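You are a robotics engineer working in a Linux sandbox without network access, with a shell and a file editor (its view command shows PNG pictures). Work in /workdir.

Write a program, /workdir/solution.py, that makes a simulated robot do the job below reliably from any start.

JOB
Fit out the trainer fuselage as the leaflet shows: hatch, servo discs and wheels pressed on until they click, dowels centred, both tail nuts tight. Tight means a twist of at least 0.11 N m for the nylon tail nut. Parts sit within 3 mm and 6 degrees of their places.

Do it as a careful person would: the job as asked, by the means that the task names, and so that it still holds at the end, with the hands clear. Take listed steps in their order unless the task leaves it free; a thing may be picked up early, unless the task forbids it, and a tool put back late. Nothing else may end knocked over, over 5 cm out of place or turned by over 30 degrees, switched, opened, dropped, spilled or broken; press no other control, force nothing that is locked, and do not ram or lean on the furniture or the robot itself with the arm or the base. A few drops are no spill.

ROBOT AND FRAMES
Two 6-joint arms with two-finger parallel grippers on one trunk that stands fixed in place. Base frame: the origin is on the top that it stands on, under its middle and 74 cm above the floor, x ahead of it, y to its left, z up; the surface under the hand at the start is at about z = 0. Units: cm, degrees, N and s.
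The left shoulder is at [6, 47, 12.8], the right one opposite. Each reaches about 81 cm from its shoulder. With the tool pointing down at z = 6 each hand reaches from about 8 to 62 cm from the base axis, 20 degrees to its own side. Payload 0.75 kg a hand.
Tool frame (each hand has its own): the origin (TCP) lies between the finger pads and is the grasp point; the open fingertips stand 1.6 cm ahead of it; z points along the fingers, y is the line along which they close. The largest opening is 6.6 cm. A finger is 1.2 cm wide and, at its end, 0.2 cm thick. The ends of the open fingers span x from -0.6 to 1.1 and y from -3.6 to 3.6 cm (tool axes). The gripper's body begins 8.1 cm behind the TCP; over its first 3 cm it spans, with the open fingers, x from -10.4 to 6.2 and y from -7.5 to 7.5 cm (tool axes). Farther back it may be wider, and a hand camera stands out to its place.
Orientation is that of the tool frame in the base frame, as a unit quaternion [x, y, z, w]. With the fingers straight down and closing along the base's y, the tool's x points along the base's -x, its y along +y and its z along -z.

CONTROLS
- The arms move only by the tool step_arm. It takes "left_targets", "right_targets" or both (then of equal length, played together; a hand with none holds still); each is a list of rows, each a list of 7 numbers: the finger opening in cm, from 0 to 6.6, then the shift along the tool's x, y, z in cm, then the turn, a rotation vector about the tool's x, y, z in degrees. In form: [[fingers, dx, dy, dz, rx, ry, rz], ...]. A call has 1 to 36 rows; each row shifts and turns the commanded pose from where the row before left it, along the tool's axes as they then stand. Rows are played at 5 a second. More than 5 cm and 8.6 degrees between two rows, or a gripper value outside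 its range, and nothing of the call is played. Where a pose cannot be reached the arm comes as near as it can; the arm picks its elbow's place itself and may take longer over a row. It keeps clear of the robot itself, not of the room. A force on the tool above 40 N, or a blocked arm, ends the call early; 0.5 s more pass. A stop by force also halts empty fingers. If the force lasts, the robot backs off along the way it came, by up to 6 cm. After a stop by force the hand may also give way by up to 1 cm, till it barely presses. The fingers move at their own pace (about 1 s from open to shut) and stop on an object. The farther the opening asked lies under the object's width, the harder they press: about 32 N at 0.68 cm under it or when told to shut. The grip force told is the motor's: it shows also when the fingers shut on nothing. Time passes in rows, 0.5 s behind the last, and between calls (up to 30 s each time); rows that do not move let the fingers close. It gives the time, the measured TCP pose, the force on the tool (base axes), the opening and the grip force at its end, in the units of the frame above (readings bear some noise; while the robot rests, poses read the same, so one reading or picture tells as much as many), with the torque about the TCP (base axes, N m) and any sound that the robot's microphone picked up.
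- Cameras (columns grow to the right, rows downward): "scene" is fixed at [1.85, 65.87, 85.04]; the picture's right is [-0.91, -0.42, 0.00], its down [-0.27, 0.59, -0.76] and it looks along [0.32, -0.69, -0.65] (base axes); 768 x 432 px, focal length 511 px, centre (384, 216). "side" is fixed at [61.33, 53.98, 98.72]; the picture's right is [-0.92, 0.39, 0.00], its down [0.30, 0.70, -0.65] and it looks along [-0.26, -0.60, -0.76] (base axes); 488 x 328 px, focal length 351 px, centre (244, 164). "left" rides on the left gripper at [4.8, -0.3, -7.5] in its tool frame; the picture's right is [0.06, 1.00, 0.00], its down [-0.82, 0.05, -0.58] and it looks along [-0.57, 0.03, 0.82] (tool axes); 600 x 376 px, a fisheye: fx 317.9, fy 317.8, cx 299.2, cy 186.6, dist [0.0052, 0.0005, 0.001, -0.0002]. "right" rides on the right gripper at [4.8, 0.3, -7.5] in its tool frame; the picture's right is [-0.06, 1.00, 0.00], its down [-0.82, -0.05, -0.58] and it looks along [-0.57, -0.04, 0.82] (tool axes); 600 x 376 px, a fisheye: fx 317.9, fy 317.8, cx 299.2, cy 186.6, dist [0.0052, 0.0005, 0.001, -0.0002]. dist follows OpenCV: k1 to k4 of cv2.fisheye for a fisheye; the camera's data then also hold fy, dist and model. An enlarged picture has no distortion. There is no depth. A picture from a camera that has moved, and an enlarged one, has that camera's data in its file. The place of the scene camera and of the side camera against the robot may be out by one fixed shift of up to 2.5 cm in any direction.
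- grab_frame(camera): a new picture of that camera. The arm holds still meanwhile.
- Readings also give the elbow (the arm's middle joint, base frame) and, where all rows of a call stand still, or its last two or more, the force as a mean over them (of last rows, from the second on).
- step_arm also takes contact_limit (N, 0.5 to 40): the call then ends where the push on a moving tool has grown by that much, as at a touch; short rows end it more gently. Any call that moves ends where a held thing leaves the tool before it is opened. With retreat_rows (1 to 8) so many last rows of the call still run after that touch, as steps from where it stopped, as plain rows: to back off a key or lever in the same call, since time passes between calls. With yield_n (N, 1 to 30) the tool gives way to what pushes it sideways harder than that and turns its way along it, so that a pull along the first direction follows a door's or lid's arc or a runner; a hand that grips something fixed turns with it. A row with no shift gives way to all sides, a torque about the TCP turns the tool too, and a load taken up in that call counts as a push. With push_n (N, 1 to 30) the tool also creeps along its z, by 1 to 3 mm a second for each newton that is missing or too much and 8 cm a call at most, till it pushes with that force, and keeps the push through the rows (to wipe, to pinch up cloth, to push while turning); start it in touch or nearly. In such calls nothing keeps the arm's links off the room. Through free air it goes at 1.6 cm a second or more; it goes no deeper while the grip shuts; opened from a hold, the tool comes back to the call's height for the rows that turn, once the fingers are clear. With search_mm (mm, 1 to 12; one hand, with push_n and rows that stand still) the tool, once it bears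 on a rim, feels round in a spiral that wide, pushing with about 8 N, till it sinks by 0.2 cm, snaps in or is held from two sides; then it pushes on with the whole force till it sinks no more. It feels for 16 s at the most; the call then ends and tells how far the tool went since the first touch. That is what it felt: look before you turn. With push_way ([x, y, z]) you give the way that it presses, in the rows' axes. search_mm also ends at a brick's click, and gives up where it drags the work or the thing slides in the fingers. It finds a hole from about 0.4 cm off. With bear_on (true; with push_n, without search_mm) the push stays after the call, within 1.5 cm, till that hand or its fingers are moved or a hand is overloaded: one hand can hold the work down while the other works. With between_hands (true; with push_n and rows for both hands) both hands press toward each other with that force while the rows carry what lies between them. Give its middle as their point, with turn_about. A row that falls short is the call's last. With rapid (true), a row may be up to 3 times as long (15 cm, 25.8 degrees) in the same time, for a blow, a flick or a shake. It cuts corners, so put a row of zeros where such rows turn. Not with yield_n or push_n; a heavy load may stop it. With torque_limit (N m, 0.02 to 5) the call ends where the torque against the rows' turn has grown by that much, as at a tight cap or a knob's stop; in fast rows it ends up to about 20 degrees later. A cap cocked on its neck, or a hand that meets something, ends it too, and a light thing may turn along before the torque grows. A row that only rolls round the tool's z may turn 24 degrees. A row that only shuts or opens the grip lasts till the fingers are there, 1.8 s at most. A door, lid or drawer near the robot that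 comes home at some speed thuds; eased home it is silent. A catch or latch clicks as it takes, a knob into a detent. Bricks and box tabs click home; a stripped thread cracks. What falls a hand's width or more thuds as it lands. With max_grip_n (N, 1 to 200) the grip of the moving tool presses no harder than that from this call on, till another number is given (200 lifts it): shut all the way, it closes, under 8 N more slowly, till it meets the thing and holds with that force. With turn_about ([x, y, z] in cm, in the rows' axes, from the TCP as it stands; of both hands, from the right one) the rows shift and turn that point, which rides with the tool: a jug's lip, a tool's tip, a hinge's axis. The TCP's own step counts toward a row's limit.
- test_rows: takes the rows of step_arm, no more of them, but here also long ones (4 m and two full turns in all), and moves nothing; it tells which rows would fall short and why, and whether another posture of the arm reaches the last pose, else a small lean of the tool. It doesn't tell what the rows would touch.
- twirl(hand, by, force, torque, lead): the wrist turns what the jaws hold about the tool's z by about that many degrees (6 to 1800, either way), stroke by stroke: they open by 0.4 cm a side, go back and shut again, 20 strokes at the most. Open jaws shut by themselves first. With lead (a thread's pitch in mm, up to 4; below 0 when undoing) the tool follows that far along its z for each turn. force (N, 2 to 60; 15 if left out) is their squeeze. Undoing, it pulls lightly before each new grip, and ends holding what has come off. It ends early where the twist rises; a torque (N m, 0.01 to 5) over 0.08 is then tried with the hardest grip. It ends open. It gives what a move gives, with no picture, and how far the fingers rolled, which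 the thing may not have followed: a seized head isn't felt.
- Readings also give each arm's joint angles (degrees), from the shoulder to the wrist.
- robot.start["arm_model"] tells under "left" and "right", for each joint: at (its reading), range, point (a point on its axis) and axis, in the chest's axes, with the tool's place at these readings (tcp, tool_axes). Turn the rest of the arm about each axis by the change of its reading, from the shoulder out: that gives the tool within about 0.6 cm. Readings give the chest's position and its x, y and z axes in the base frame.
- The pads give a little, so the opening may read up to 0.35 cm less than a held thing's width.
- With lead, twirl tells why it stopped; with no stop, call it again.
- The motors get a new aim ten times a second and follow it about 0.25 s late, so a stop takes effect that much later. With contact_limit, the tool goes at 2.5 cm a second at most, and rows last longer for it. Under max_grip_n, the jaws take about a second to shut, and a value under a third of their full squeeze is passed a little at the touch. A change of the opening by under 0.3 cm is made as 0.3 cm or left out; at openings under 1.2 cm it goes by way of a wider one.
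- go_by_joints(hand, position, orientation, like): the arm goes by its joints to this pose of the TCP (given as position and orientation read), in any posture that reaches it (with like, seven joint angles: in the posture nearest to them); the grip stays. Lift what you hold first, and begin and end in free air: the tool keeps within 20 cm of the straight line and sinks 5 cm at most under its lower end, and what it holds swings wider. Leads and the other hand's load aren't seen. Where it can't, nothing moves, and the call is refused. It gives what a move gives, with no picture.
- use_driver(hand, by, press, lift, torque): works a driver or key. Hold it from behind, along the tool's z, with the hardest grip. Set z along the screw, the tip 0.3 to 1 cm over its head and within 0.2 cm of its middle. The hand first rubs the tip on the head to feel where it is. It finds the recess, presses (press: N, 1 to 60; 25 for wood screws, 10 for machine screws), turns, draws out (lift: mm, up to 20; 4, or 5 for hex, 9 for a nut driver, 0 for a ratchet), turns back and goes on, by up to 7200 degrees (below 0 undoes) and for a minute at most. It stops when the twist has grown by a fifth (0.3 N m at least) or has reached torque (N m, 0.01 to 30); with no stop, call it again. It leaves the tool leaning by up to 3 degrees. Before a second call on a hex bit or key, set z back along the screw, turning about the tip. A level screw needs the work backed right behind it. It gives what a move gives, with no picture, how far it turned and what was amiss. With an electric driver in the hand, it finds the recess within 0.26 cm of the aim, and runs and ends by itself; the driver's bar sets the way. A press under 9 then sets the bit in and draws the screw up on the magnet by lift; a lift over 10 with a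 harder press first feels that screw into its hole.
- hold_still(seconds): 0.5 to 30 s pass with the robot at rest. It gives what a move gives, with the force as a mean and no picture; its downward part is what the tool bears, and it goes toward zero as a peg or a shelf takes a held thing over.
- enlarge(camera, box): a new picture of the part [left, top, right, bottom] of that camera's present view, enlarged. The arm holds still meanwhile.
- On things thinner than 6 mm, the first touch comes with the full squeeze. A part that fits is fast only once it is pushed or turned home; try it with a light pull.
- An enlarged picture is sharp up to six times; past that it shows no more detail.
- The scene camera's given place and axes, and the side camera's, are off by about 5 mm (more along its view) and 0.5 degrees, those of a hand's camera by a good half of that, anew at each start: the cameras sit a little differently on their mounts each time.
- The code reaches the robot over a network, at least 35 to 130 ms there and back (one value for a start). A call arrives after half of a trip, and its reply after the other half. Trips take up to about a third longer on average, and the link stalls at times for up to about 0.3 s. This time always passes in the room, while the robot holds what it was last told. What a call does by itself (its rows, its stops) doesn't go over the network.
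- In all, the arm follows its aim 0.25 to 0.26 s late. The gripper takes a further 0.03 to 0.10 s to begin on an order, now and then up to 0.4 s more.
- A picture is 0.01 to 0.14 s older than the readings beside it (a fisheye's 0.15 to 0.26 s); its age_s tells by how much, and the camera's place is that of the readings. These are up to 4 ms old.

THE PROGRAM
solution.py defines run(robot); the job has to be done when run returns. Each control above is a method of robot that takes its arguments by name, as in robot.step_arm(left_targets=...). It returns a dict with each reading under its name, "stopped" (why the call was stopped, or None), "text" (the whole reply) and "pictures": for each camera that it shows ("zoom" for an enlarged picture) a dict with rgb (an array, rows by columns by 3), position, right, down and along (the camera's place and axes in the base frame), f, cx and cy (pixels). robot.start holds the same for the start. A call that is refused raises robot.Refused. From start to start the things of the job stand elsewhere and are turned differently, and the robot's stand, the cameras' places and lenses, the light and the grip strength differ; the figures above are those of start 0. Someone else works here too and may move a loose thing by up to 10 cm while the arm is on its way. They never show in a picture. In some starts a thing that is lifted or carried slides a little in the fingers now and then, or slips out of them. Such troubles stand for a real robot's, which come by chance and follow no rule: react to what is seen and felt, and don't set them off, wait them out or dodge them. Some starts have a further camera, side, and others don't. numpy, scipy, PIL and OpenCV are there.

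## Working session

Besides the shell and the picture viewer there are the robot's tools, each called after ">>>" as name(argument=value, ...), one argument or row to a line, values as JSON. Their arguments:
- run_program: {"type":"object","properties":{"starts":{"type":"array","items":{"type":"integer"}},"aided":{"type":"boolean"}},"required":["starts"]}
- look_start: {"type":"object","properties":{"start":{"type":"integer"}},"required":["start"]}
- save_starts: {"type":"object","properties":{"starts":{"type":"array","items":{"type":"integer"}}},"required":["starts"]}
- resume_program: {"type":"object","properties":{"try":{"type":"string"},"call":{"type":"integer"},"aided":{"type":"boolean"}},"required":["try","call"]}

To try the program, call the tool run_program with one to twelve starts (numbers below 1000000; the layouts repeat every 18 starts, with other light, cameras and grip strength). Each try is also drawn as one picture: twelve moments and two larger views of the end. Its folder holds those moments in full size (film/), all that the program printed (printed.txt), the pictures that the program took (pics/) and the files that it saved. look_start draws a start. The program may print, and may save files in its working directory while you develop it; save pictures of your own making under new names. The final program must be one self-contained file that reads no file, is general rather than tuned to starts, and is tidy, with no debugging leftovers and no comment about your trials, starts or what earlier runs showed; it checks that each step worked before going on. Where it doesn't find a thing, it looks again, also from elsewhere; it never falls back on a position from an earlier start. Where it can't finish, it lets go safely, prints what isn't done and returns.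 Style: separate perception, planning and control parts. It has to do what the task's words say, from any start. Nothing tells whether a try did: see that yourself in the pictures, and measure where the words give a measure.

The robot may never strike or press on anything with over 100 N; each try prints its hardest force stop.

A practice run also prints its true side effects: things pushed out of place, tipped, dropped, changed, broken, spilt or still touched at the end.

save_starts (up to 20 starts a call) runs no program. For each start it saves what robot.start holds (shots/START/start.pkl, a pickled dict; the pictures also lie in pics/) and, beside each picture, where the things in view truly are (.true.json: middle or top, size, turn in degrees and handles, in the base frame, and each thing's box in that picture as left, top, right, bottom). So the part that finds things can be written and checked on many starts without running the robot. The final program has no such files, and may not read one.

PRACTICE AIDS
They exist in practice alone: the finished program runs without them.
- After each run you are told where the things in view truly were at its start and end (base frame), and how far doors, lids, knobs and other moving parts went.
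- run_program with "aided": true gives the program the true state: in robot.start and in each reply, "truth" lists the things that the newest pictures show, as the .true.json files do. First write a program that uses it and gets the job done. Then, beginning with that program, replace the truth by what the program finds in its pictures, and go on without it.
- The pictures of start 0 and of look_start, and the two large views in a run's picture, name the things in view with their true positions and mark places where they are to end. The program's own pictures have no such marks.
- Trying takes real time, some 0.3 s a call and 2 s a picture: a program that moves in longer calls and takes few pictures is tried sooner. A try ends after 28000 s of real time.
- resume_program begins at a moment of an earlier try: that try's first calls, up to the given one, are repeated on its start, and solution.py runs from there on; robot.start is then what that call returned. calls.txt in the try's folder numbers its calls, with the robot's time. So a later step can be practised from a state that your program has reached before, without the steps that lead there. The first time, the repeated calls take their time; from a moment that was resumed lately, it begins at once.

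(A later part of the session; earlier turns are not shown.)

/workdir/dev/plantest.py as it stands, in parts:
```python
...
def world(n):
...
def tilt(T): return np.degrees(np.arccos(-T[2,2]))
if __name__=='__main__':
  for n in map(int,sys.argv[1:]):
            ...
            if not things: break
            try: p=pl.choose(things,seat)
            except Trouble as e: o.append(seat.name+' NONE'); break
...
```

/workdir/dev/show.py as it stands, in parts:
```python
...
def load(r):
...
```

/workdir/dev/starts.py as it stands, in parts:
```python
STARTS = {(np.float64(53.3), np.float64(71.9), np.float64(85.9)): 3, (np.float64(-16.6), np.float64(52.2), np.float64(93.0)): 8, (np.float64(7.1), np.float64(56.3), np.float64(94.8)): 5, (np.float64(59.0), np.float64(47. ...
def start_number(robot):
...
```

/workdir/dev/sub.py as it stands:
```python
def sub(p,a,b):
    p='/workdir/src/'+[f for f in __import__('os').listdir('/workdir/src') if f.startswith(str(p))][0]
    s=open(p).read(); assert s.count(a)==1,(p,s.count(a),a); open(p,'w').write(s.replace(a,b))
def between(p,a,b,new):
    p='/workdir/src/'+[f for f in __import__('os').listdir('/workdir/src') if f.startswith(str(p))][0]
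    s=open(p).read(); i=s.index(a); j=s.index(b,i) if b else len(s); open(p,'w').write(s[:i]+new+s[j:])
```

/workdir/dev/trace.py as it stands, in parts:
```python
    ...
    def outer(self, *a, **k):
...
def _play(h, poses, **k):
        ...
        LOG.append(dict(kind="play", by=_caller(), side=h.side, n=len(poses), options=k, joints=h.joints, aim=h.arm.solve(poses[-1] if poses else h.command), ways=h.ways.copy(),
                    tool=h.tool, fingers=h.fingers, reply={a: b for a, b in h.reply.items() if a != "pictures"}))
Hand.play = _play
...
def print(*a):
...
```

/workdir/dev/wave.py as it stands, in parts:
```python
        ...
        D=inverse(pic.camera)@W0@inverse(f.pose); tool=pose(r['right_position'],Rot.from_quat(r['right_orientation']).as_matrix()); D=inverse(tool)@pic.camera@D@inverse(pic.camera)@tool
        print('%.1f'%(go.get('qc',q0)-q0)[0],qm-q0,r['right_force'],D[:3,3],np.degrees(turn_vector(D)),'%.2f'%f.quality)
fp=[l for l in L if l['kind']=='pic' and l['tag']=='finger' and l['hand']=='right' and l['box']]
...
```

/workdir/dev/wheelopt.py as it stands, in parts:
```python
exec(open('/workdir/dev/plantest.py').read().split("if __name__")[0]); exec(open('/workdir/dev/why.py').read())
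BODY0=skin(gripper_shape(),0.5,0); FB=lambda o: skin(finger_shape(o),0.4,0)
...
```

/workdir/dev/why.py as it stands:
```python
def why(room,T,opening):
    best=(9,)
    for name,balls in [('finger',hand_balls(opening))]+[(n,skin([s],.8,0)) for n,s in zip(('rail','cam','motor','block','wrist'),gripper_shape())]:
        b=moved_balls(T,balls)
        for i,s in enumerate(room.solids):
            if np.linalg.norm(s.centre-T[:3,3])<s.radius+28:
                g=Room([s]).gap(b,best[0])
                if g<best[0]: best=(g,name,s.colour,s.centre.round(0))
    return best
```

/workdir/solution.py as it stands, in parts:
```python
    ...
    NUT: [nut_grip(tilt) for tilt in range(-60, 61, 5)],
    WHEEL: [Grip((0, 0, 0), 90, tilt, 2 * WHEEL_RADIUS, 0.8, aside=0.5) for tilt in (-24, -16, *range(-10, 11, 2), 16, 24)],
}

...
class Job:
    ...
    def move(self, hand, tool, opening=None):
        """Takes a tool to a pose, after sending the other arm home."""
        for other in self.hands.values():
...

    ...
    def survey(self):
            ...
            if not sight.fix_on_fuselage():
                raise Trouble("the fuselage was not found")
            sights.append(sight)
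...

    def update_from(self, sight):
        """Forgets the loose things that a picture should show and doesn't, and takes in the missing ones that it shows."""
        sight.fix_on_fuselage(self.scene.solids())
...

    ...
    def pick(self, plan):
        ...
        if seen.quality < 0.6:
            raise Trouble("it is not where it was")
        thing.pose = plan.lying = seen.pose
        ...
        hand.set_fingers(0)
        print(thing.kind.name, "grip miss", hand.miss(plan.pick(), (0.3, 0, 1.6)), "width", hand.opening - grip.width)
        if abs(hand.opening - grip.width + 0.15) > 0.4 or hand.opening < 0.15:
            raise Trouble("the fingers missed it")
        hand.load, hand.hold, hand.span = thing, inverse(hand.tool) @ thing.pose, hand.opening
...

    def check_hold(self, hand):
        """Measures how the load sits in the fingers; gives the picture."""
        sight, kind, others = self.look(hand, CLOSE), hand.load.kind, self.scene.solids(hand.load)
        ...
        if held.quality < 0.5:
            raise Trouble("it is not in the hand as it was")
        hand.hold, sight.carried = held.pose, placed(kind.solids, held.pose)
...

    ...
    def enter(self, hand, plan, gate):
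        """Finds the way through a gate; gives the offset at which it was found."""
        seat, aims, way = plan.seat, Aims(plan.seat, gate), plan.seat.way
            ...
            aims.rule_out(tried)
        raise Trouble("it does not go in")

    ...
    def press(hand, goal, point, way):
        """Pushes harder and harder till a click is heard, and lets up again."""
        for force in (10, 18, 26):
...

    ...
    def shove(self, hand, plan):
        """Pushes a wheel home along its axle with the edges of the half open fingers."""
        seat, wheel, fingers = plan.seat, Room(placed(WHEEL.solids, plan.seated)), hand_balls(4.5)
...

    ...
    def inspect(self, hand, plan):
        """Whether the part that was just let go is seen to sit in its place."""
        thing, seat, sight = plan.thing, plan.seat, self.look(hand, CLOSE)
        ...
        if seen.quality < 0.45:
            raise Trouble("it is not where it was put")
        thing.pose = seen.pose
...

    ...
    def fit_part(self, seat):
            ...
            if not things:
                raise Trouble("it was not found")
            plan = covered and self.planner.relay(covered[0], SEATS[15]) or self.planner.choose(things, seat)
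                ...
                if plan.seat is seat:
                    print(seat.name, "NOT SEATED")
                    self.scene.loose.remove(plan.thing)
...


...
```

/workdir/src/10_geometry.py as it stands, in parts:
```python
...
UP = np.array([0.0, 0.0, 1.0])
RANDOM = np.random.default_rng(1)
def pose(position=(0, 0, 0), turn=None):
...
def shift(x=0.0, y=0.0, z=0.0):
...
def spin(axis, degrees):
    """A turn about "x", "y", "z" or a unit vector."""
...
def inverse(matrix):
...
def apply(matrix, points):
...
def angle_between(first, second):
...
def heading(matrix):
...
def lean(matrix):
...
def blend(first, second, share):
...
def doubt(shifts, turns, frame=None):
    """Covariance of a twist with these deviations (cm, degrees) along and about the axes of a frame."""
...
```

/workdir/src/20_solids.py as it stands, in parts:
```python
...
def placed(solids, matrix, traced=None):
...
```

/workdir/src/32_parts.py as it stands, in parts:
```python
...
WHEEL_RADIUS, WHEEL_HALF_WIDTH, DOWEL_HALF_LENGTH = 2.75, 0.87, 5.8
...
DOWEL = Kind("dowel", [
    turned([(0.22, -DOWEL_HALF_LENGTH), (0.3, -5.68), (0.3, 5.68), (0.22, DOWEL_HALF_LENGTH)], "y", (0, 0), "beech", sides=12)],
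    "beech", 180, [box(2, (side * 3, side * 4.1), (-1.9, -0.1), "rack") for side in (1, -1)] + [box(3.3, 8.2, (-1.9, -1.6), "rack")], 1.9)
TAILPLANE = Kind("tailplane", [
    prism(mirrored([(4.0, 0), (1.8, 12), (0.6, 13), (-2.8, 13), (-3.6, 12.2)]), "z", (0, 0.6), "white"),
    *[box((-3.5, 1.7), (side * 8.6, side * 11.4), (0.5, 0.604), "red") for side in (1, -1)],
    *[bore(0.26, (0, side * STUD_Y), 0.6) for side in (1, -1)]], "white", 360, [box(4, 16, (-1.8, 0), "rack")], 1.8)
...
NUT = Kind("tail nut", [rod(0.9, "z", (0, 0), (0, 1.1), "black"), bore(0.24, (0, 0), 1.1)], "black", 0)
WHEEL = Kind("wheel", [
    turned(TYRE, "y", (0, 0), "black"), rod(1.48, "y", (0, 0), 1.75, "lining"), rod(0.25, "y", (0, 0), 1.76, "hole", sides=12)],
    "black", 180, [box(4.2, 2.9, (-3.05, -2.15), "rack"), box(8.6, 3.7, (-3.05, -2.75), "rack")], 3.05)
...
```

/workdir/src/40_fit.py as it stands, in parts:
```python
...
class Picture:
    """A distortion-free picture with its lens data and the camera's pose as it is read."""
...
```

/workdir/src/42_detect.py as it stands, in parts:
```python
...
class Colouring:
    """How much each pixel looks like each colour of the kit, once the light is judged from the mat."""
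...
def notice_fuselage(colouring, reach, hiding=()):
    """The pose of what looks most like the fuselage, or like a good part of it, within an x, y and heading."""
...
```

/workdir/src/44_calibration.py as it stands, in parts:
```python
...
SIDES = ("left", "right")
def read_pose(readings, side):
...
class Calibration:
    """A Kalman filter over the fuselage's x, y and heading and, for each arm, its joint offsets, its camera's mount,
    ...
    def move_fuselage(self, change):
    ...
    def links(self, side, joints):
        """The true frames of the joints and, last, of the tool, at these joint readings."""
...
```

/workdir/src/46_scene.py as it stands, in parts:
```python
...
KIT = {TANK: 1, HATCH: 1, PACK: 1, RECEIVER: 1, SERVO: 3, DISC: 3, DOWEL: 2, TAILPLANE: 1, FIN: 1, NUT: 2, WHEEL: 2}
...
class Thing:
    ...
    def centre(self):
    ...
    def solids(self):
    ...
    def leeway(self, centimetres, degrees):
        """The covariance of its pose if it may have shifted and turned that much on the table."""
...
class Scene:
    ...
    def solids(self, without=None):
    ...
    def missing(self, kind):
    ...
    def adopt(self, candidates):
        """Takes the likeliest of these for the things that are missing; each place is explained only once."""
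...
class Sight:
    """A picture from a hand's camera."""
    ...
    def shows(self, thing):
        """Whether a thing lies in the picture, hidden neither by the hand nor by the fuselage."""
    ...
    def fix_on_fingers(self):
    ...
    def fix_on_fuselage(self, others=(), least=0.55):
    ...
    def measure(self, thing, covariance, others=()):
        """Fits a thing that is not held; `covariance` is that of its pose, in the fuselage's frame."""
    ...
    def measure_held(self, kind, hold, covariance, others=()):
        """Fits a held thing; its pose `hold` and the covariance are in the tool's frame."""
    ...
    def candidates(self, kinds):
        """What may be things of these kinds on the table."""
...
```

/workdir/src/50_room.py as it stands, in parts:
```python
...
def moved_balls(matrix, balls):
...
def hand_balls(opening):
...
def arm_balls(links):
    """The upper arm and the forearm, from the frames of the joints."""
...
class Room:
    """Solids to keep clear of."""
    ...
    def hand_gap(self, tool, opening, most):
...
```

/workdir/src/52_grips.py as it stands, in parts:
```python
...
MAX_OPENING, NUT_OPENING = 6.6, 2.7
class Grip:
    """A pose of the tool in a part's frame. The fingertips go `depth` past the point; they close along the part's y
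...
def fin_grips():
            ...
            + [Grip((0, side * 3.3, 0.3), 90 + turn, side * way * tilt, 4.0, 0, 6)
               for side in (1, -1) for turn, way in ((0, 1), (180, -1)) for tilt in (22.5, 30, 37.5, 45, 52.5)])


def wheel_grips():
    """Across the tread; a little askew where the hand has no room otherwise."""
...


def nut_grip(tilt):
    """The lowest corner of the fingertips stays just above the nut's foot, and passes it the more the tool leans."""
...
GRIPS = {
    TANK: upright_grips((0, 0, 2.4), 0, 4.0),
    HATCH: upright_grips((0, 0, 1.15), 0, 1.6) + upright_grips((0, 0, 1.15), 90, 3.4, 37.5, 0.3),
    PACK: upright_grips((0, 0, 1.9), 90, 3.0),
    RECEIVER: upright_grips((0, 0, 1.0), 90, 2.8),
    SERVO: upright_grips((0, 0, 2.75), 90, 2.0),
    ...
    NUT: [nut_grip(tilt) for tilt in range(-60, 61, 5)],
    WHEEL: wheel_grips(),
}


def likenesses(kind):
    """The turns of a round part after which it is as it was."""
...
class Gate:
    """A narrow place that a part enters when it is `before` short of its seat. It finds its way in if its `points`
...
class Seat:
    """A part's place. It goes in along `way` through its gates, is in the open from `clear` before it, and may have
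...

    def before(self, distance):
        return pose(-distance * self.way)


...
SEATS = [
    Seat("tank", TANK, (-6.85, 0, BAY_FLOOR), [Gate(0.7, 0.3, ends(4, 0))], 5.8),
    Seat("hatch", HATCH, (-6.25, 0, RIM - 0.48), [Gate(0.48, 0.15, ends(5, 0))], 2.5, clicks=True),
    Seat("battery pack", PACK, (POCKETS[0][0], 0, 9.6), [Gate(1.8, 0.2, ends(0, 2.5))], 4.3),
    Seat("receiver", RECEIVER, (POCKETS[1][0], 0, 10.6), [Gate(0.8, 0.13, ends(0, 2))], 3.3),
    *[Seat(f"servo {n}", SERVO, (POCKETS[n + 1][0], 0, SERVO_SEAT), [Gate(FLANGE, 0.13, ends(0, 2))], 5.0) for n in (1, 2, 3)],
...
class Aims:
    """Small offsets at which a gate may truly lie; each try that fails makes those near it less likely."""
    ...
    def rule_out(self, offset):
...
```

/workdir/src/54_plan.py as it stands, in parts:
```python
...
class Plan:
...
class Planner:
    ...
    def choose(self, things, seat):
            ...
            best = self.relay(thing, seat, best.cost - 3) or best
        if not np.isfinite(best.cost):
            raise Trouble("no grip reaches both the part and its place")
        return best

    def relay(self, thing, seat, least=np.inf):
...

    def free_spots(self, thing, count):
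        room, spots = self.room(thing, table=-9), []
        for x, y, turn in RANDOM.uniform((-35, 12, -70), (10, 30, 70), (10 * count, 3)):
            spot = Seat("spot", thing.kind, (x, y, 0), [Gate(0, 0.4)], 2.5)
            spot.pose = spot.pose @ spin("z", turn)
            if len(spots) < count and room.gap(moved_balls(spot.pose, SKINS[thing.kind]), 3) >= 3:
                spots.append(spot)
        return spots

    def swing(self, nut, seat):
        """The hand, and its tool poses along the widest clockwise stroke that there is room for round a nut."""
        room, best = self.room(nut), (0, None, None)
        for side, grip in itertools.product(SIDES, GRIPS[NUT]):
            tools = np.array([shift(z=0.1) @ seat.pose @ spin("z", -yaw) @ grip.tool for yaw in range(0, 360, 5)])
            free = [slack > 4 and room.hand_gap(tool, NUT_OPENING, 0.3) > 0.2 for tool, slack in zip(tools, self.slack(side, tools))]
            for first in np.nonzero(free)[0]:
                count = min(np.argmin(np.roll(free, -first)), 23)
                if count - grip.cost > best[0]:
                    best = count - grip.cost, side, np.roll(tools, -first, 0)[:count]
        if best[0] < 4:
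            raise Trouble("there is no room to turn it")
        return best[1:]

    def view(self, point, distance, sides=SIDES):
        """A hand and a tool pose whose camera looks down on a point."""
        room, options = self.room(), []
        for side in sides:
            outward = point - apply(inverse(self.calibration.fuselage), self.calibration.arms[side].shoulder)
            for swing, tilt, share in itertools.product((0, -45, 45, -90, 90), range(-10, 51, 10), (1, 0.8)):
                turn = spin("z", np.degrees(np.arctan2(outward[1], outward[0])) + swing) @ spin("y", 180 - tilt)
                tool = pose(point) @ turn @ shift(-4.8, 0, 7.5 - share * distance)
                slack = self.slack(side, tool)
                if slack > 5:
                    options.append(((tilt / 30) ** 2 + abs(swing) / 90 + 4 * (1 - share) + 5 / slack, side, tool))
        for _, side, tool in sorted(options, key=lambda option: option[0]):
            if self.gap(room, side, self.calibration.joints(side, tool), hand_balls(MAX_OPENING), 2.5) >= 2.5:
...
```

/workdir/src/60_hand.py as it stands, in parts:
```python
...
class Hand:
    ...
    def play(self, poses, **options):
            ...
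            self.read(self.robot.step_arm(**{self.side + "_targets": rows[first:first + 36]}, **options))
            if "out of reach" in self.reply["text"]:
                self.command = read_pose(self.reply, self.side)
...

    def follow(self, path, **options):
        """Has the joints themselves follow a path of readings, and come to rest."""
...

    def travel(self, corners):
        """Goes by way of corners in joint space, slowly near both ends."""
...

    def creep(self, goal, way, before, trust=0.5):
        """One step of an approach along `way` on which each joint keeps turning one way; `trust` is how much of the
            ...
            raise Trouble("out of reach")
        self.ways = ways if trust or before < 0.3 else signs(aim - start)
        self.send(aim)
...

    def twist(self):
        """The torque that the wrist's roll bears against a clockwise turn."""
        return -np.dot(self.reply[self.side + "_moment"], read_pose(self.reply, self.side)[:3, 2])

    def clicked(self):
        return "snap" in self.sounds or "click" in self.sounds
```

```bash
cd /workdir && python - <<'E'
exec(open('dev/sub.py').read())
between(52,'def wheel_grips','def nut_grip','')
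sub(52,'''    WHEEL: wheel_grips(),
''','''    WHEEL: [Grip((0, 0, 0), 90, tilt, 2 * WHEEL_RADIUS, 0.8, aside=0.5) for tilt in (-24, -16, *range(-10, 11, 2), 16, 24)],
''')
sub(52,'((0, 1), (180, -1)) for tilt in (22.5','((0, -1), (180, 1)) for tilt in (22.5')
sub(52,'''def likenesses(kind):''','''DRAG_GRIPS = [Grip((-1.2, 6.5, 0.6), yaw, tilt, 0) for yaw in range(0, 360, 20) for tilt in range(-30, 31, 10)]


def likenesses(kind):''')

# ---- hand
between(60,'    def follow(self','    def travel','''    def follow(self, path, opening=None, **options):
        """Has the joints themselves follow a path of readings and come to rest; the fingers may be set first."""
        poses, self.fingers = ([], self.fingers) if opening is None else ([self.command], opening)
        for before, after in zip(path, path[1:]):
            self.ways = np.where(np.abs(after - before) > 0.02, signs(after - before), self.ways)
            poses.append(self.arm.tool(after - self.lag(after, self.ways)))
        self.play(poses + poses[-1:], **options)

''')
between(60,'    def creep(self','        self.ways = ways if trust','''    def creep(self, goal, way, before, trust=0.5, run_up=1.6):
        """One step of an approach along `way` on which each joint keeps turning one way; `trust` is how much of the
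        step's error is put down to the joints' lag. With none, the joints take up their places for the approach."""
        back = min(before, 0.25 + (before - 0.25) * (run_up - 0.25) / 1.35) if before > 0.25 else before
        onward, end, *backs = self.calibration.joints(self.side, np.array([pose(d * way) @ goal for d in (0.2, 0, -back, -back / 2)]))
        near = next((joints for joints in backs if self.arm.slack(joints) > -4), end)
        ways, start = signs(onward - end), self.joints
        aim = near if before < 0.3 else end - ways * np.maximum(ways * (end - near), 0.4 * before)
        if np.isnan(aim + onward).any():
            raise Trouble("out of reach")
''')
sub(60,'''    def twist(self):
        """The torque that the wrist's roll bears against a clockwise turn."""
        return -np.dot(self.reply[self.side + "_moment"], read_pose(self.reply, self.side)[:3, 2])

''','''    def picture(self, box):
        reply = self.robot.enlarge(camera=self.side, box=box)
        self.sounds += str(reply.get("heard") or "")
        return reply["pictures"]["zoom"]

''')

# ---- planner
between(54,'    def free_spots','    def view','''    def free_spots(self, thing, count):
        room, spots = self.room(thing, table=-9), []
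        for number, (x, y, turn) in enumerate(RANDOM.uniform((-35, 11, -70), (10, 32, 70), (20 * count, 3))):
            spot, gap = Seat.spot(thing.kind, shift(x, y) @ spin("z", turn)), 3 if number < 10 * count else 1.5
            if len(spots) < count and room.gap(moved_balls(spot.pose, SKINS[thing.kind]), gap) >= gap:
                spots.append(spot)
        return spots

    def drag(self, thing):
        """The hand and the first and last tool poses for drawing the tailplane's near end away from the end wall."""
        tools = np.array([thing.pose @ grip.tool for grip in DRAG_GRIPS])
        stations = np.array([[tool, shift(z=3) @ tool, shift(x=2.4) @ tool] for tool in tools])
        cost = self.costs(self.room(thing), stations, np.zeros(len(tools)), 0.2)["right"] + [grip.cost for grip in DRAG_GRIPS]
        if not np.isfinite(cost.min()):
            raise Trouble("it lies where no hand can get at it")
        return "right", *stations[cost.argmin(), [0, 2]]

    def swing(self, nut, seat):
        """The hand, its tool poses along the widest clockwise stroke that there is room for round a nut, and which of
        these is best to come in by."""
        room, best = self.room(nut), (0, None, None)
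        for side, grip in itertools.product(SIDES, GRIPS[NUT]):
            tools = np.array([shift(z=0.1) @ seat.pose @ spin("z", -yaw) @ grip.tool for yaw in range(0, 360, 5)])
            free = [slack > 4 and room.hand_gap(tool, NUT_OPENING, 0.3) > 0.2 for tool, slack in zip(tools, self.slack(side, tools))]
            for first in np.nonzero(free)[0]:
                count = min(np.argmin(np.roll(free, -first)), 25)
                if count - grip.cost > best[0]:
                    best = count - grip.cost, side, np.roll(tools, -first, 0)[:count]
        _, side, tools = best
        if best[0] < 4:
            raise Trouble("there is no room to turn it")
        ease = [min(slack / 20, room.hand_gap(tool, NUT_OPENING, 1)) for tool, slack in zip(tools, self.slack(side, tools @ shift(z=-2.5)))]
        return side, tools, np.argmax(ease)

''')
sub(52,'''    def before(self, distance):
        return pose(-distance * self.way)
''','''    @classmethod
    def spot(cls, kind, where):
        """A place to put a part down for a while."""
        seat = cls("spot", kind, (0, 0, 0), [Gate(0, 0.4)], 2.5)
        seat.pose = where
        return seat

    def before(self, distance):
        return pose(-distance * self.way)

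    def shortfall(self, where):
        """How far a part at this pose has yet to go along the way, and how far it is off to the side."""
        apart = apply(self.pose, self.kind.centre) - apply(where, self.kind.centre)
        return apart @ self.way, np.linalg.norm(np.cross(apart, self.way))

    def holds(self, where):
        """Whether a part at this pose is at least partly in."""
        short, aside = self.shortfall(where)
        return short < self.depth - 0.2 and aside < 0.35
''')
E
cat > src/70_job.py <<'E'


# ======================================================================================================
# THE JOB
# ======================================================================================================
WIDE, CLOSE = [95, 0, 505, 10], [100, 0, 500, 200]
FUSELAGE_VIEWS = [("right", (-25, 2, 10)), ("right", (-50, 0, 10)), ("left", (-6, 2, 10))]
TABLE_VIEWS = [(14, -9), (15, 12), (14, 27), (-6, 22), (-26, 22), (-46, 21), (-65, 14), (-66, -2)]
APPROACH = ((1.5, 0), (0.8, 1), (0.2, 0.7))


class Job:
    def __init__(self, robot):
        self.robot, self.calibration, self.scene = robot, Calibration(robot.start), Scene()
        self.planner = Planner(self.calibration, self.scene)
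        self.hands = {side: Hand(robot, self.calibration, side) for side in SIDES}

    # ---- moving and looking
    def go(self, hand, joints, opening=None):
        hand.fingers = hand.fingers if opening is None else opening
        balls = hand.balls() if opening is None else np.vstack([hand.balls(), hand.balls(opening)])
        hand.travel(self.planner.route(hand.side, hand.joints, joints, balls, hand.load))

    def park(self, hand):
        if np.abs(hand.joints - PARKED[hand.side]).max() > 5:
            self.go(hand, PARKED[hand.side])

    def move(self, hand, tool, opening=None):
        """Takes a tool to a pose, after sending the other arm home."""
        self.park(next(other for other in self.hands.values() if other is not hand))
        joints = self.calibration.joints(hand.side, tool)
        if np.isnan(joints).any():
            raise Trouble("out of reach")
        self.go(hand, joints, opening)

    def look(self, hand, box):
        return Sight(self.calibration, hand.side, hand.picture(box), hand.opening)

    def look_at(self, point, sides=SIDES, distance=38):
        side, tool = self.planner.view(np.array(point, float), distance, sides)
        self.move(self.hands[side], tool, MAX_OPENING)
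        return self.look(self.hands[side], WIDE)

    # ---- finding things
    def survey(self):
        picture = Picture(self.robot.start["pictures"]["scene"])
        colouring = Colouring(picture, inverse(self.calibration.fuselage) @ picture.camera)
        self.calibration.move_fuselage(notice_fuselage(colouring, (24, 15, 20)))
        sights = []
        for side, point in FUSELAGE_VIEWS:
            sight = self.look_at(point, [side], 34)
            sight.fix_on_fingers()
            if not sights:
                self.calibration.move_fuselage(notice_fuselage(sight.colouring(), (9, 6, 4), sight.hand()))
            if not sight.fix_on_fuselage():
                raise Trouble("the fuselage was not found")
            sights.append(sight)
        sights = []
        for x, y in TABLE_VIEWS:
            sights.append(self.look_at((x, y, 0), ["left" if x > -15 else "right"]))
            sights[-1].fix_on_fuselage()
        for thing in self.scene.adopt([thing for sight in sights for thing in sight.candidates(KIT)]):
            self.scene.stands += placed(thing.kind.stand, thing.pose)

    def update_from(self, sight):
        """Forgets the loose things that a picture should show and doesn't, and takes in the missing ones that it shows."""
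        sight.fix_on_fuselage(self.scene.solids())
        for thing in list(self.scene.loose):
            if sight.shows(thing):
                seen = sight.measure(thing, thing.leeway(0.2, 2), self.scene.solids(thing))
                if seen.quality < 0.5:
                    self.scene.loose.remove(thing)
        self.scene.adopt(sight.candidates([kind for kind in KIT if self.scene.missing(kind)]))

    def search(self, kind, last):
        """Looks for a missing thing: first where it was last, then farther and farther from there."""
        for x, y in [last, *sorted(TABLE_VIEWS, key=lambda view: np.linalg.norm(view - last))]:
            self.update_from(self.look_at((x, y, 0)))
            if not self.scene.missing(kind):
                return

    def locate(self, hand, thing):
        """Measures from close by where a thing lies."""
        seen = self.look(hand, CLOSE).measure(thing, thing.leeway(0.4, 4), self.scene.solids(thing))
        if seen.quality < 0.52:
            raise Trouble("it is not where it was")
        thing.pose = seen.pose

    # ---- picking up
    def take(self, hand, plan):
        thing, grip = plan.thing, plan.grip
        back = approach_distance(thing.kind, grip)
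        self.move(hand, plan.pick(back), grip.open)
        thing.pose = plan.lying
        self.locate(hand, thing)
        plan.lying = thing.pose
        way = plan.pick()[:3, 2]
        for before, trust in APPROACH:
            hand.creep(plan.pick(back - 2.2), way, before, trust)
        if back > 4:
            hand.stroke(plan.pick(back - 2), plan.pick(1.2), 0.7)
        hand.creep(plan.pick(0.6), way, 0.05, 0.6)
        hand.creep(plan.pick(), way, 0)
        hand.set_fingers(0)
        print(thing.kind.name, "grip miss", hand.miss(plan.pick(), (0.3, 0, 1.6)), "width", hand.opening - grip.width, "tilt", 180 - lean(hand.tool), hand.side, hand.reply[hand.side + "_finger_force"])  # DBG
        if abs(hand.opening - grip.width + 0.15) > 0.4 or hand.opening < 0.15:
            raise Trouble("the fingers missed it")
        hand.load, hand.hold, hand.span = thing, inverse(hand.tool) @ thing.pose, hand.opening

    def check_hold(self, hand):
        """Measures how the load sits in the fingers; gives the picture."""
        sight, kind, others = self.look(hand, CLOSE), hand.load.kind, self.scene.solids(hand.load)
        tip = shift(0.3, 0, 1.2)
        held = sight.measure_held(kind, hand.hold, doubt(0.15, 2.5, tip), others)
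        if held.quality < 0.85:
            slid = sight.measure_held(kind, hand.hold, doubt([0.5, 0.1, 0.5], [2.5, 8, 2.5], tip), others)
            held = slid if slid.quality > held.quality + 0.06 else held
        if held.quality < 0.5:
            raise Trouble("it is not in the hand as it was")
        hand.hold, sight.carried = held.pose, placed(kind.solids, held.pose)
        return sight

    def draw_out(self, thing):
        """Draws the tailplane away from the wall under the fingertips, so that the hand has room to grip it."""
        side, start, _ = self.planner.drag(thing)
        hand = self.hands[side]
        self.move(hand, shift(z=3) @ start, 3)
        self.locate(hand, thing)
        _, start, goal = self.planner.drag(thing)
        self.move(hand, shift(z=3) @ start, 0)
        for before, trust in APPROACH:
            hand.creep(shift(z=0.3) @ start, -UP, before, trust)
        for share in (0, 0.25, 0.5, 0.75, 1):
            hand.push(blend(start, goal, share), (0.3, 0, 1.6), [(3 * (share > 0), 0, -7)] * 2)
            print("drag", hand.miss(blend(start, goal, share), (0.3, 0, 1.6)), hand.reply["right_force"])  # DBG
        hand.slide(shift(z=3) @ hand.tool)
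        self.scene.loose.remove(thing)
        self.search(thing.kind, thing.centre[:2])

    # ---- putting in
    def take_bearings(self, hand):
        self.check_hold(hand).fix_on_fuselage(self.scene.solids(hand.load))

    def enter(self, hand, plan, gate):
        """Finds the way through a gate; gives the offset at which it was found."""
        seat, aims, way = plan.seat, Aims(plan.seat, gate), plan.seat.way
        entry, points = seat.before(gate.before) @ plan.seated, apply(inverse(plan.seated) @ seat.pose, gate.points)
        tool = lambda: offset @ entry @ inverse(hand.hold)
        tip = lambda: apply(hand.hold, points.mean(0))
        misses = lambda: hand.miss(tool(), apply(hand.hold, points))
        for attempt in range(8):
            offset = aims.best()
            for _ in range(3):
                for before, trust in ((1.6, 0), (1.1, 1), (0.65, 0.7)):
                    hand.creep(tool(), way, before, trust, seat.clear - gate.before)
                self.take_bearings(hand)
                hand.creep(tool(), way, 0.25)
                if np.linalg.norm(np.cross(misses().mean(0), way)) < 0.8 * gate.capture:
                    break
            hand.creep(tool(), way, -0.15)
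            tried = hand.tool @ hand.hold @ inverse(entry)
            print(seat.name, "try", attempt, "miss", misses().mean(0))  # DBG
            if gate.before < 0.6:
                if not seat.clicks or self.press(hand, seat.before(-gate.before) @ tool(), tip(), way):
                    return offset
            else:
                hand.creep(tool(), way, -0.55)
                for last in (False, True):
                    if min(misses() @ way) > 0.3:
                        self.take_bearings(hand)
                    if min(misses() @ way) > 0.3:
                        return offset
                    if not last:
                        hand.wiggle(seat.before(-misses().mean(0) @ way) @ tool(), tip(), way, 7)
                        hand.creep(tool(), way, -0.7)
                        print("wiggled", misses().mean(0))  # DBG
            aims.rule_out(tried)
        raise Trouble("it does not go in")

    @staticmethod
    def press(hand, goal, point, way):
        """Pushes harder and harder till a click is heard, and lets up again."""
        for force in (10, 18, 26):
            if not hand.clicked():
                hand.wiggle(goal, point, way, force)
                print("press", force, hand.miss(goal, point), hand.sounds)  # DBG
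        hand.push(goal, point, np.outer([6, 0, 0], way))
        return hand.clicked()

    def insert(self, hand, plan):
        """Takes the load through those gates of its seat that still lie ahead of it, and home."""
        seat, offset, hand.sounds = plan.seat, np.eye(4), ""
        tool = lambda before: offset @ seat.before(before) @ plan.seated @ inverse(hand.hold)
        short = lambda: -hand.miss(tool(0), hand.hold[:3, 3]) @ seat.way
        if not seat.holds(hand.tool @ hand.hold):
            self.move(hand, tool(seat.clear))
        self.take_bearings(hand)
        for gate, onward in zip(seat.gates, [gate.before + 1.8 for gate in seat.gates[1:]] + [seat.short]):
            if short() > gate.before - 0.2 or gate.before < 0.6:
                offset = self.enter(hand, plan, gate)
            for _ in range(8):
                now = short()
                if now < onward + 0.15 or gate.before < 0.6:
                    break
                goal = max(now - 1.5, onward - 0.05)
                hand.stroke(tool(now), tool(goal))
                if short() > goal + 0.3:
                    hand.wiggle(tool(short()), hand.hold[:3, 3], seat.way, 7)
                    print("stuck", now, goal, short())  # DBG
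                if short() > now - 0.1:
                    break
        if seat.kind is DOWEL and seat in SEATS:
            for _ in range(4):
                self.take_bearings(hand)
                if abs(short()) < 0.08:
                    break
                hand.creep(tool(-0.5 * short()), np.sign(short()) * seat.way, 0)
        print(seat.name, "short", short(), hand.sounds)  # DBG
        if seat.clicks and seat.depth > 1 and not seat.short:
            self.press(hand, tool(0), hand.hold[:3, 3], seat.way)
        self.let_go(hand, plan)

    def let_go(self, hand, plan):
        thing, seat = hand.load, plan.seat
        thing.pose, hand.load = hand.tool @ hand.hold, None
        hand.set_fingers(plan.grip.loose)
        if seat.kind is WHEEL and seat.clicks and not hand.clicked():
            self.shove(hand, plan)
        self.back_off(hand, approach_distance(seat.kind, plan.grip))

    def shove(self, hand, plan):
        """Pushes a wheel home along its axle with the edges of the half open fingers."""
        seat, wheel, fingers = plan.seat, Room(placed(WHEEL.solids, plan.seated)), hand_balls(4.5)
        edge = next(d for d in np.arange(0.8, 4, 0.05) if wheel.gap(moved_balls(seat.before(d) @ plan.put(), fingers), 1) > 0)
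        tool = lambda before: seat.before(edge + before) @ plan.put()
        short = seat.shortfall(plan.thing.pose)[0]
        hand.slide(tool(short + 0.2), 0.4)
        hand.set_fingers(4.5)
        print("shove from", hand.miss(tool(0), (0.3, 0, 0.8)), hand.opening)  # DBG
        hand.stroke(tool(short + 0.2), tool(0.1), 0.25)
        print("shoved", edge, short, hand.miss(tool(0), (0.3, 0, 0.8)), hand.sounds)  # DBG
        self.press(hand, tool(0), (0.5, 0, 0.8), seat.way)
        plan.thing.pose = plan.seated
        hand.slide(tool(0.7), 0.4)

    def back_off(self, hand, distance):
        hand.slide(self.planner.withdrawal(hand.side, hand.tool, hand.balls(), distance))

    def inspect(self, hand, plan):
        """Whether the part that was just let go is seen to sit in its place."""
        thing, seat, sight = plan.thing, plan.seat, self.look(hand, CLOSE)
        sight.fix_on_fuselage(self.scene.solids())
        seen = sight.measure(thing, doubt(0.2, 2.5, pose(thing.centre)), self.scene.solids(thing))
        short, aside = seat.shortfall(seen.pose)
        print(seat.name, "seen", seen.quality, "short", short, "aside", aside, "angle", angle_between(seen.pose, plan.seated))  # DBG
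        if seen.quality < 0.45:
            raise Trouble("it is not where it was put")
        thing.pose = seen.pose
        if seat.clicks:
            return hand.clicked() and np.hypot(short, aside) < 0.5
        return aside < 0.3 and abs(short - seat.short) < 0.3

    def put_back(self, hand, plan):
        """Draws the load out of its seat and lays it where it came from."""
        short, aside = plan.seat.shortfall(hand.tool @ hand.hold)
        if short < plan.seat.clear and aside < 1.5:
            hand.slide(plan.seat.before(plan.seat.clear - short) @ hand.tool, 0.5)
        spot = Seat.spot(plan.thing.kind, plan.lying)
        self.insert(hand, Plan(0, plan.side, plan.grip, plan.thing, plan.lying, spot, plan.lying))

    # ---- tightening
    def tighten(self, nut, seat):
        """Turns a nut stroke by stroke till it stops the hand twice running; tells whether it is then seen to be down."""
        side, tools, entry = self.planner.swing(nut, seat)
        hand, stops = self.hands[side], 0
        self.move(hand, tools[entry] @ shift(z=-2.5), NUT_OPENING)
        self.look(hand, CLOSE).fix_on_fuselage(self.scene.solids())
        for before, trust in (*APPROACH, (0, 0.5)):
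            hand.creep(tools[entry], tools[entry][:3, 2], before, trust)
        marks = np.linspace(0, len(tools) - 1, int(len(tools) / 1.5) + 2)
        path = np.array([np.interp(marks, np.arange(len(tools)), joint) for joint in self.calibration.joints(side, tools).T]).T
        reached = lambda: np.linalg.norm(path - hand.joints, axis=1).argmin()
        print(seat.name, "swing", len(tools), entry, tools[0][:3, 2], tools[-1][:3, 2])  # DBG
        for stroke in range(800 // (len(tools) - 3)):
            hand.follow(path[reached()::-1], NUT_OPENING)
            if stroke and not stops:
                hand.bias = np.clip(hand.bias + 0.5 * (hand.joints - path[0]), -1.5, 1.5)
            miss = hand.miss(tools[0], (0.3, 0, 1.2)) @ tools[0][:3, :3]  # DBG
            try:
                hand.follow(path, 0, torque_limit=0.16)
                stops = 0
            except Trouble:
                stops += 1
            print("stroke", stroke, miss, reached(), "of", len(path), hand.opening, -hand.reply[side + "_moment"][2], hand.reply["stopped"] or "", hand.sounds)  # DBG
            if stops > 2:
                break
        hand.set_fingers(NUT_OPENING)
        self.back_off(hand, 3)
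        sight = self.look(hand, CLOSE)
        sight.fix_on_fuselage(self.scene.solids())
        seen = sight.measure(nut, doubt(0.2, 1, pose(nut.centre)), self.scene.solids(nut))
        print(seat.name, "strokes", stroke, "seen", seen.quality, seen.pose[:3, 3] - seat.pose[:3, 3])  # DBG
        return stops > 2

    # ---- the steps
    def next_plan(self, seat):
        """The next move that brings a part nearer to this seat."""
        if self.scene.missing(seat.kind):
            self.search(seat.kind, seat.pose[:2, 3] + (0, 15))
        things = [thing for thing in self.scene.loose if thing.kind is seat.kind]
        if not things:
            raise Trouble("it was not found")
        covered = [thing for thing in self.planner.covered(seat) if thing.kind is NUT] if seat.kind is TAILPLANE else []
        plan = covered and self.planner.relay(covered[0], SEATS[15])
        return plan or self.planner.choose([thing for thing in things if seat.holds(thing.pose)] or things, seat)

    def carry_out(self, plan):
        hand = self.hands[plan.side]
        self.take(hand, plan)
        if not plan.seat.holds(plan.lying):
            hand.slide(self.planner.lift(hand.side, hand.tool, hand.balls(), plan.thing))
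            self.check_hold(hand)
        self.insert(hand, plan)
        return self.inspect(hand, plan)

    def recover(self, plan):
        """Frees the hand after a trouble, and finds the part again."""
        hand = self.hands[plan.side]
        if hand.load and not plan.seat.holds(plan.lying):
            try:
                self.put_back(hand, plan)
            except Trouble as trouble:
                print("TROUBLE in putting back", trouble)  # DBG
        if hand.load or hand.fingers == 0:
            if hand.load:
                hand.load.pose, hand.load = hand.tool @ hand.hold, None
            hand.set_fingers(hand.opening + 1.3)
            self.back_off(hand, 4)
        self.scene.loose.remove(plan.thing)
        self.search(plan.thing.kind, plan.thing.centre[:2])

    def fit_part(self, seat):
        """Fits a part in its seat, in a limited number of moves."""
        for _ in range(9):
            plan = self.next_plan(seat)
            if plan is None and seat.kind is TAILPLANE:
                self.draw_out(next(thing for thing in self.scene.loose if thing.kind is TAILPLANE))
                continue
            if plan is None:
                raise Trouble("no grip reaches both the part and its place")
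            try:
                if self.carry_out(plan) and plan.seat is seat:
                    self.scene.loose.remove(plan.thing)
                    self.scene.fitted.append(plan.thing)
                    return plan.thing
                if plan.seat is seat:  # DBG
                    print(seat.name, "NOT SEATED")  # DBG
            except Trouble as trouble:
                print(seat.name, "TROUBLE", trouble, "at", plan.thing.centre, "from", apply(plan.lying, plan.thing.kind.centre))  # DBG
                self.recover(plan)
        raise Trouble("it would not go into its place")

    def do_step(self, seat):
        thing = self.fit_part(seat)
        if seat.kind is NUT and not self.tighten(thing, seat):
            raise Trouble("it did not come tight")


def run(robot):
    job = Job(robot)
    job.survey()
    for seat in SEATS:
        try:
            job.do_step(seat)
        except Trouble as trouble:
            print(seat.name, "FAILED", trouble)
    for hand in job.hands.values():
        job.park(hand)
E
python - <<'E'
exec(open('/workdir/dev/sub.py').read())
sub(54,'''        if not np.isfinite(best.cost):
            raise Trouble("no grip reaches both the part and its place")
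        return best
''','''        return best if np.isfinite(best.cost) else None
''')
E
sed -i 's/try: p=pl.choose(things,seat)/p=pl.choose(things,seat)/; s/except Trouble as e: o.append(seat.name+. NONE.); break/if p is None: o.append(seat.name+" NONE"); break/' dev/plantest.py
(python dev/plantest.py 0 1 2 3 4 5 6 7 8 & python dev/plantest.py 9 10 11 12 13 14 15 16 17; wait) | sort -n
```

```text
0 (44, 2.5) ta>L15:0 taR15:5 haR23:1 baR7:2 reR7:2 seR7:2 seR7:2 seR8:2 seR0:0 seR0:0 seR15:0 frR20:1 reR20:1 taR15:0 fi>L23:6 fiR0:0 leR30:1 riR60:6 right wheel NONE leL20:0 23s/8s
1 (39, 7.5) taL15:4 haL15:0 baR0:3 reR7:2 seR7:2 seR15:2 seR23:4 seR0:0 seR7:0 seR0:0 frR20:1 reR20:1 tailplane NONE fi>L22:0 fiR0:0 leR30:1 riR20:1 riL42:2 leL8:0 18s/7s
2 (39, 17.5) taL0:2 haL0:0 baR30:3 reR15:2 seR7:2 seR7:2 seR8:3 seR7:0 seR15:0 seR30:2 frL20:1 reR10:1 tailplane NONE fi>L38:2 fiR0:0 leR10:0 riR15:1 riL30:0 leL11:1 19s/7s
3 (39, 17.5) taL8:3 haL0:0 baR30:3 reR15:2 seR7:2 seR7:2 seR7:2 seR0:0 seR0:0 seR7:0 frL20:1 reR10:1 taR0:4 fi>L0:0 fiR22:1 leR10:0 riR30:2 riL30:0 leL10:0 20s/9s
4 (44, 2.5) ta>L0:0 taR15:7 haR23:1 baR7:2 reR7:2 seR7:2 seR7:2 seR7:2 seR0:0 seR7:0 seR15:0 frR20:1 reR20:1 taR15:0 fi>L30:9 fiR0:0 leR25:1 riR45:3 right wheel NONE leL20:0 22s/7s
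5 (44, 12.5) taL15:4 haL15:0 baR22:3 reR7:2 seR0:2 seR0:2 seR15:2 seR0:0 seR0:0 seR15:0 frR20:1 reR20:1 taR15:1 fi>L15:0 fiR0:0 leR20:0 riR15:1 riL42:3 leL9:0 17s/7s
6 (39, 17.5) taL0:2 haL0:0 baL15:3 reR15:2 seR7:2 seR0:2 NOROUTE seR23:5 seR0:0 seR0:0 seR7:0 frL20:1 reR10:1 tailplane NONE fi>L15:1 fiR0:0 leR10:0 riR20:1 riL30:0 leL10:0 18s/8s
7 (39, 12.5) taL8:2 haL7:0 baR15:2 reR7:2 seR7:2 seR7:2 seR0:3 seR0:0 seR7:0 seR15:0 frR20:1 reR20:1 taR15:2 fi>L52:3 fiR8:0 leR20:1 riR40:3 riL42:1 leL10:0 18s/7s
8 (39, 17.5) taL0:2 haL7:0 baL15:3 reR15:2 seR7:2 seR7:2 seR0:3 seR0:0 seR0:0 seR0:0 frL20:1 reR10:1 tailplane NONE fi>L0:0 fiR30:1 leR15:1 riR15:1 10s/5s
9 (44, 12.5) taL15:4 haL15:0 baR22:2 reR7:2 seR0:2 seR0:2 seR15:2 seR0:0 seR0:0 seR15:0 frR20:1 reR20:1 tailplane NONE fi>L8:5 fiR0:0 leR10:0 riR15:2 riL42:3 leL9:0 19s/6s
10 (44, 12.5) taL15:4 haL15:0 baR22:2 reR15:2 seR7:2 seR0:2 seR7:2 seR7:0 seR7:0 seR15:0 frR20:1 reR20:1 taR15:1 fi>L15:0 fiR0:0 leR20:0 riR15:2 riL42:3 leL9:0 17s/7s
11 (44, 12.5) ta>L22:1 taL15:4 haL15:0 baR22:2 reR7:2 seR7:2 seR0:2 seR7:2 seR0:0 seR0:0 seR0:0 frR20:1 reR20:1 taR15:1 fi>L45:2 fiR0:0 leR15:1 riR20:2 riL42:3 leL11:0 18s/8s
12 (44, 12.5) taL15:4 haL15:0 baR22:3 reR7:2 seR7:2 seR0:2 seR15:3 seR0:0 seR7:0 seR15:0 frR20:1 reR20:1 taR0:1 fi>L30:1 fiR0:0 leR20:1 riR15:2 14s/7s
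13 (39, 17.5) taL0:2 haL0:0 baL22:3 reR15:2 seR7:2 seR7:2 seR7:2 seR0:0 seR0:0 seR15:0 frL20:1 reR10:1 tailplane NONE fi>L0:0 fiR30:1 leR10:1 riR15:1 riL30:0 leL10:0 18s/7s
14 (44, 17.5) taL8:2 haL8:0 baR38:4 reR22:2 seR15:2 seR7:2 seR0:2 seR7:0 seR0:0 seR7:0 frL20:1 reR20:1 taR0:0 fi>L38:2 fiR0:0 leR20:0 ri>R60:6 riR15:1 riL42:1 leL8:0 19s/7s
15 (44, 12.5) taL15:4 haL15:0 baR22:3 reR7:2 seR7:2 seR0:2 seR15:2 seR0:0 seR0:0 seR7:0 frR20:1 reR20:1 taR30:3 fi>L22:1 fiR0:0 leR15:0 riR15:2 12s/6s
16 (39, 17.5) taL0:2 haL0:0 baL15:4 reR15:2 seR7:2 seR7:2 seR7:2 seR0:0 seR0:0 seR7:0 frL20:1 reR10:1 taR0:2 fi>L8:0 fiR0:0 leR30:1 riR45:5 13s/6s
17 (44, 12.5) taL15:4 haL15:0 baR22:2 reR7:2 seR7:2 seR0:2 seR0:2 seR7:0 seR15:0 seR15:0 frR20:1 reR20:1 taR15:0 fi>L15:1 fiR15:0 leR20:0 riR30:5 13s/7s
```

```bash
cd /workdir && cat > /tmp/a.py <<'E'
exec(open('/workdir/dev/plantest.py').read().split("if __name__")[0]); exec(open('/workdir/dev/why.py').read())
for n in (13,8,2,6,9,1,3,15):
    cal,sc,pl=world(n); t=[t for t in sc.loose if t.kind is TAILPLANE][0]; sc.loose=[t]; sc.fitted=[Thing(s.kind,s.pose) for s in SEATS[:12]]
    seats=pl.seat_costs(SEATS[12]); P=t.pose.copy(); o=[]
    for d in (-2.4,-1.2,0,1.2,2.4,3.6,4.8):
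        t.pose=P@shift(y=-3)@spin('z',-np.degrees(d/9.5))@shift(y=3); o.append(f"{d}:{apply(t.pose,[-.6,9.5,0])[0]:.1f}={pl.join(t,pl.pick_costs(t),SEATS[12],seats).cost:.1f}")
    t.pose=P@shift(y=3); o.append(f"y={pl.join(t,pl.pick_costs(t),SEATS[12],seats).cost:.1f}")
    t.pose=P; print(n,P[:2,3],round(heading(P)),*o)
    if n==13:
        for g in GRIPS[TAILPLANE][:20:2]: T=P@g.tool; print(pl.slack('right',T).round(),why(pl.room(t),T,6.6))
cal,sc,pl=world(6)
for seat in SEATS[:7]:
    p=pl.choose([t for t in sc.loose if t.kind is seat.kind],seat); T=p.put()
    if seat is SEATS[6]:
        balls=np.vstack([hand_balls(p.grip.width),moved_balls(inverse(p.grip.tool),SKINS[seat.kind])]); room=pl.room(p.thing)
        for X in (shift(z=2.5)@p.pick(),seat.before(seat.clear)@T): q=cal.joints(p.side,X); print(X[:3,3],q,pl.gap(room,p.side,q,balls,3),room.gap(arm_balls(cal.links(p.side,q)),3),why(room,X,2))
    p.thing.pose=p.seated; sc.loose.remove(p.thing); sc.fitted.append(p.thing)
E
python /tmp/a.py | sed 's/np.float64//g; s/array//g'
```

```text
13 [-67.57  -2.19] -32 -2.4:-66.0=1.0 -1.2:-64.5=inf 0:-63.0=inf 1.2:-61.7=inf 2.4:-60.5=inf 3.6:-59.4=inf 4.8:-58.5=inf y=inf
13.0 ((0.6307887820319049), 'rail', 'ply', ([-55.,   0.,  13.]))
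21.0 ((-0.11895313431557675), 'rail', 'ply', ([-55.,   0.,  13.]))
30.0 ((-0.6517218008652463), 'rail', 'red', ([-49.,   0.,  10.]))
20.0 ((-0.7314898380414832), 'rail', 'red', ([-49.,   0.,  10.]))
14.0 ((-0.9528694603392607), 'rail', 'red', ([-49.,   0.,  10.]))
34.0 ((-0.46904011397281664), 'rail', 'red', ([-49.,   0.,  10.]))
40.0 ((-0.729002928150086), 'rail', 'red', ([-49.,   0.,  10.]))
31.0 ((-0.9742017934506833), 'rail', 'red', ([-49.,   0.,  10.]))
21.0 ((-0.0032087626225649757), 'rail', 'ply', ([-55.,   0.,  13.]))
14.0 ((0.29596207329716634), 'rail', 'ply', ([-55.,   0.,  13.]))
8 [-69.5    8.12] -6 -2.4:-72.2=inf -1.2:-70.7=inf 0:-69.1=inf 1.2:-67.5=3.1 2.4:-66.0=0.8 3.6:-64.5=0.7 4.8:-63.1=0.7 y=inf
2 [-69.9    5.41] -3 -2.4:-73.1=inf -1.2:-71.6=inf 0:-70.0=inf 1.2:-68.4=inf 2.4:-66.9=1.3 3.6:-65.4=0.3 4.8:-64.0=0.2 y=inf
6 [-71.2    5.22] -6 -2.4:-73.9=inf -1.2:-72.4=inf 0:-70.8=inf 1.2:-69.2=inf 2.4:-67.7=2.2 3.6:-66.2=1.1 4.8:-64.8=1.0 y=inf
9 [-70.2  -4.4] 0 -2.4:-73.9=inf -1.2:-72.4=inf 0:-70.8=inf 1.2:-69.2=inf 2.4:-67.7=0.4 3.6:-66.1=2.8 4.8:-64.7=inf y=inf
1 [-71.1   14.88] 6 -2.4:-75.7=inf -1.2:-74.2=inf 0:-72.7=inf 1.2:-71.1=inf 2.4:-69.5=inf 3.6:-68.0=4.0 4.8:-66.5=2.0 y=inf
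3 [-66.    -7.71] 4 -2.4:-70.3=inf -1.2:-68.8=1.4 0:-67.3=3.5 1.2:-65.7=inf 2.4:-64.1=1.3 3.6:-62.6=0.5 4.8:-61.1=1.7 y=0.4
15 [-64.77  -2.7 ] 30 -2.4:-72.5=3.3 -1.2:-71.3=3.1 0:-70.0=3.3 1.2:-68.7=0.2 2.4:-67.2=0.0 3.6:-65.7=0.3 4.8:-64.1=0.5 y=inf
[-53.96   6.71   7.03] [ 35.25 -12.04 138.66 -27.76  44.91  77.66] 0.9240158016550934 2.555055408052641 ((0.9240158016550926), 'finger', 'ply', ([-55.,   0.,  13.]))
[-34.3    0.34  18.31] [ 50.36   7.15  92.56 -18.72  66.64  55.77] 1.8388545749803045 3 ((4.660280391917284), 'finger', 'ply', ([-20.,   4.,  10.]))
```

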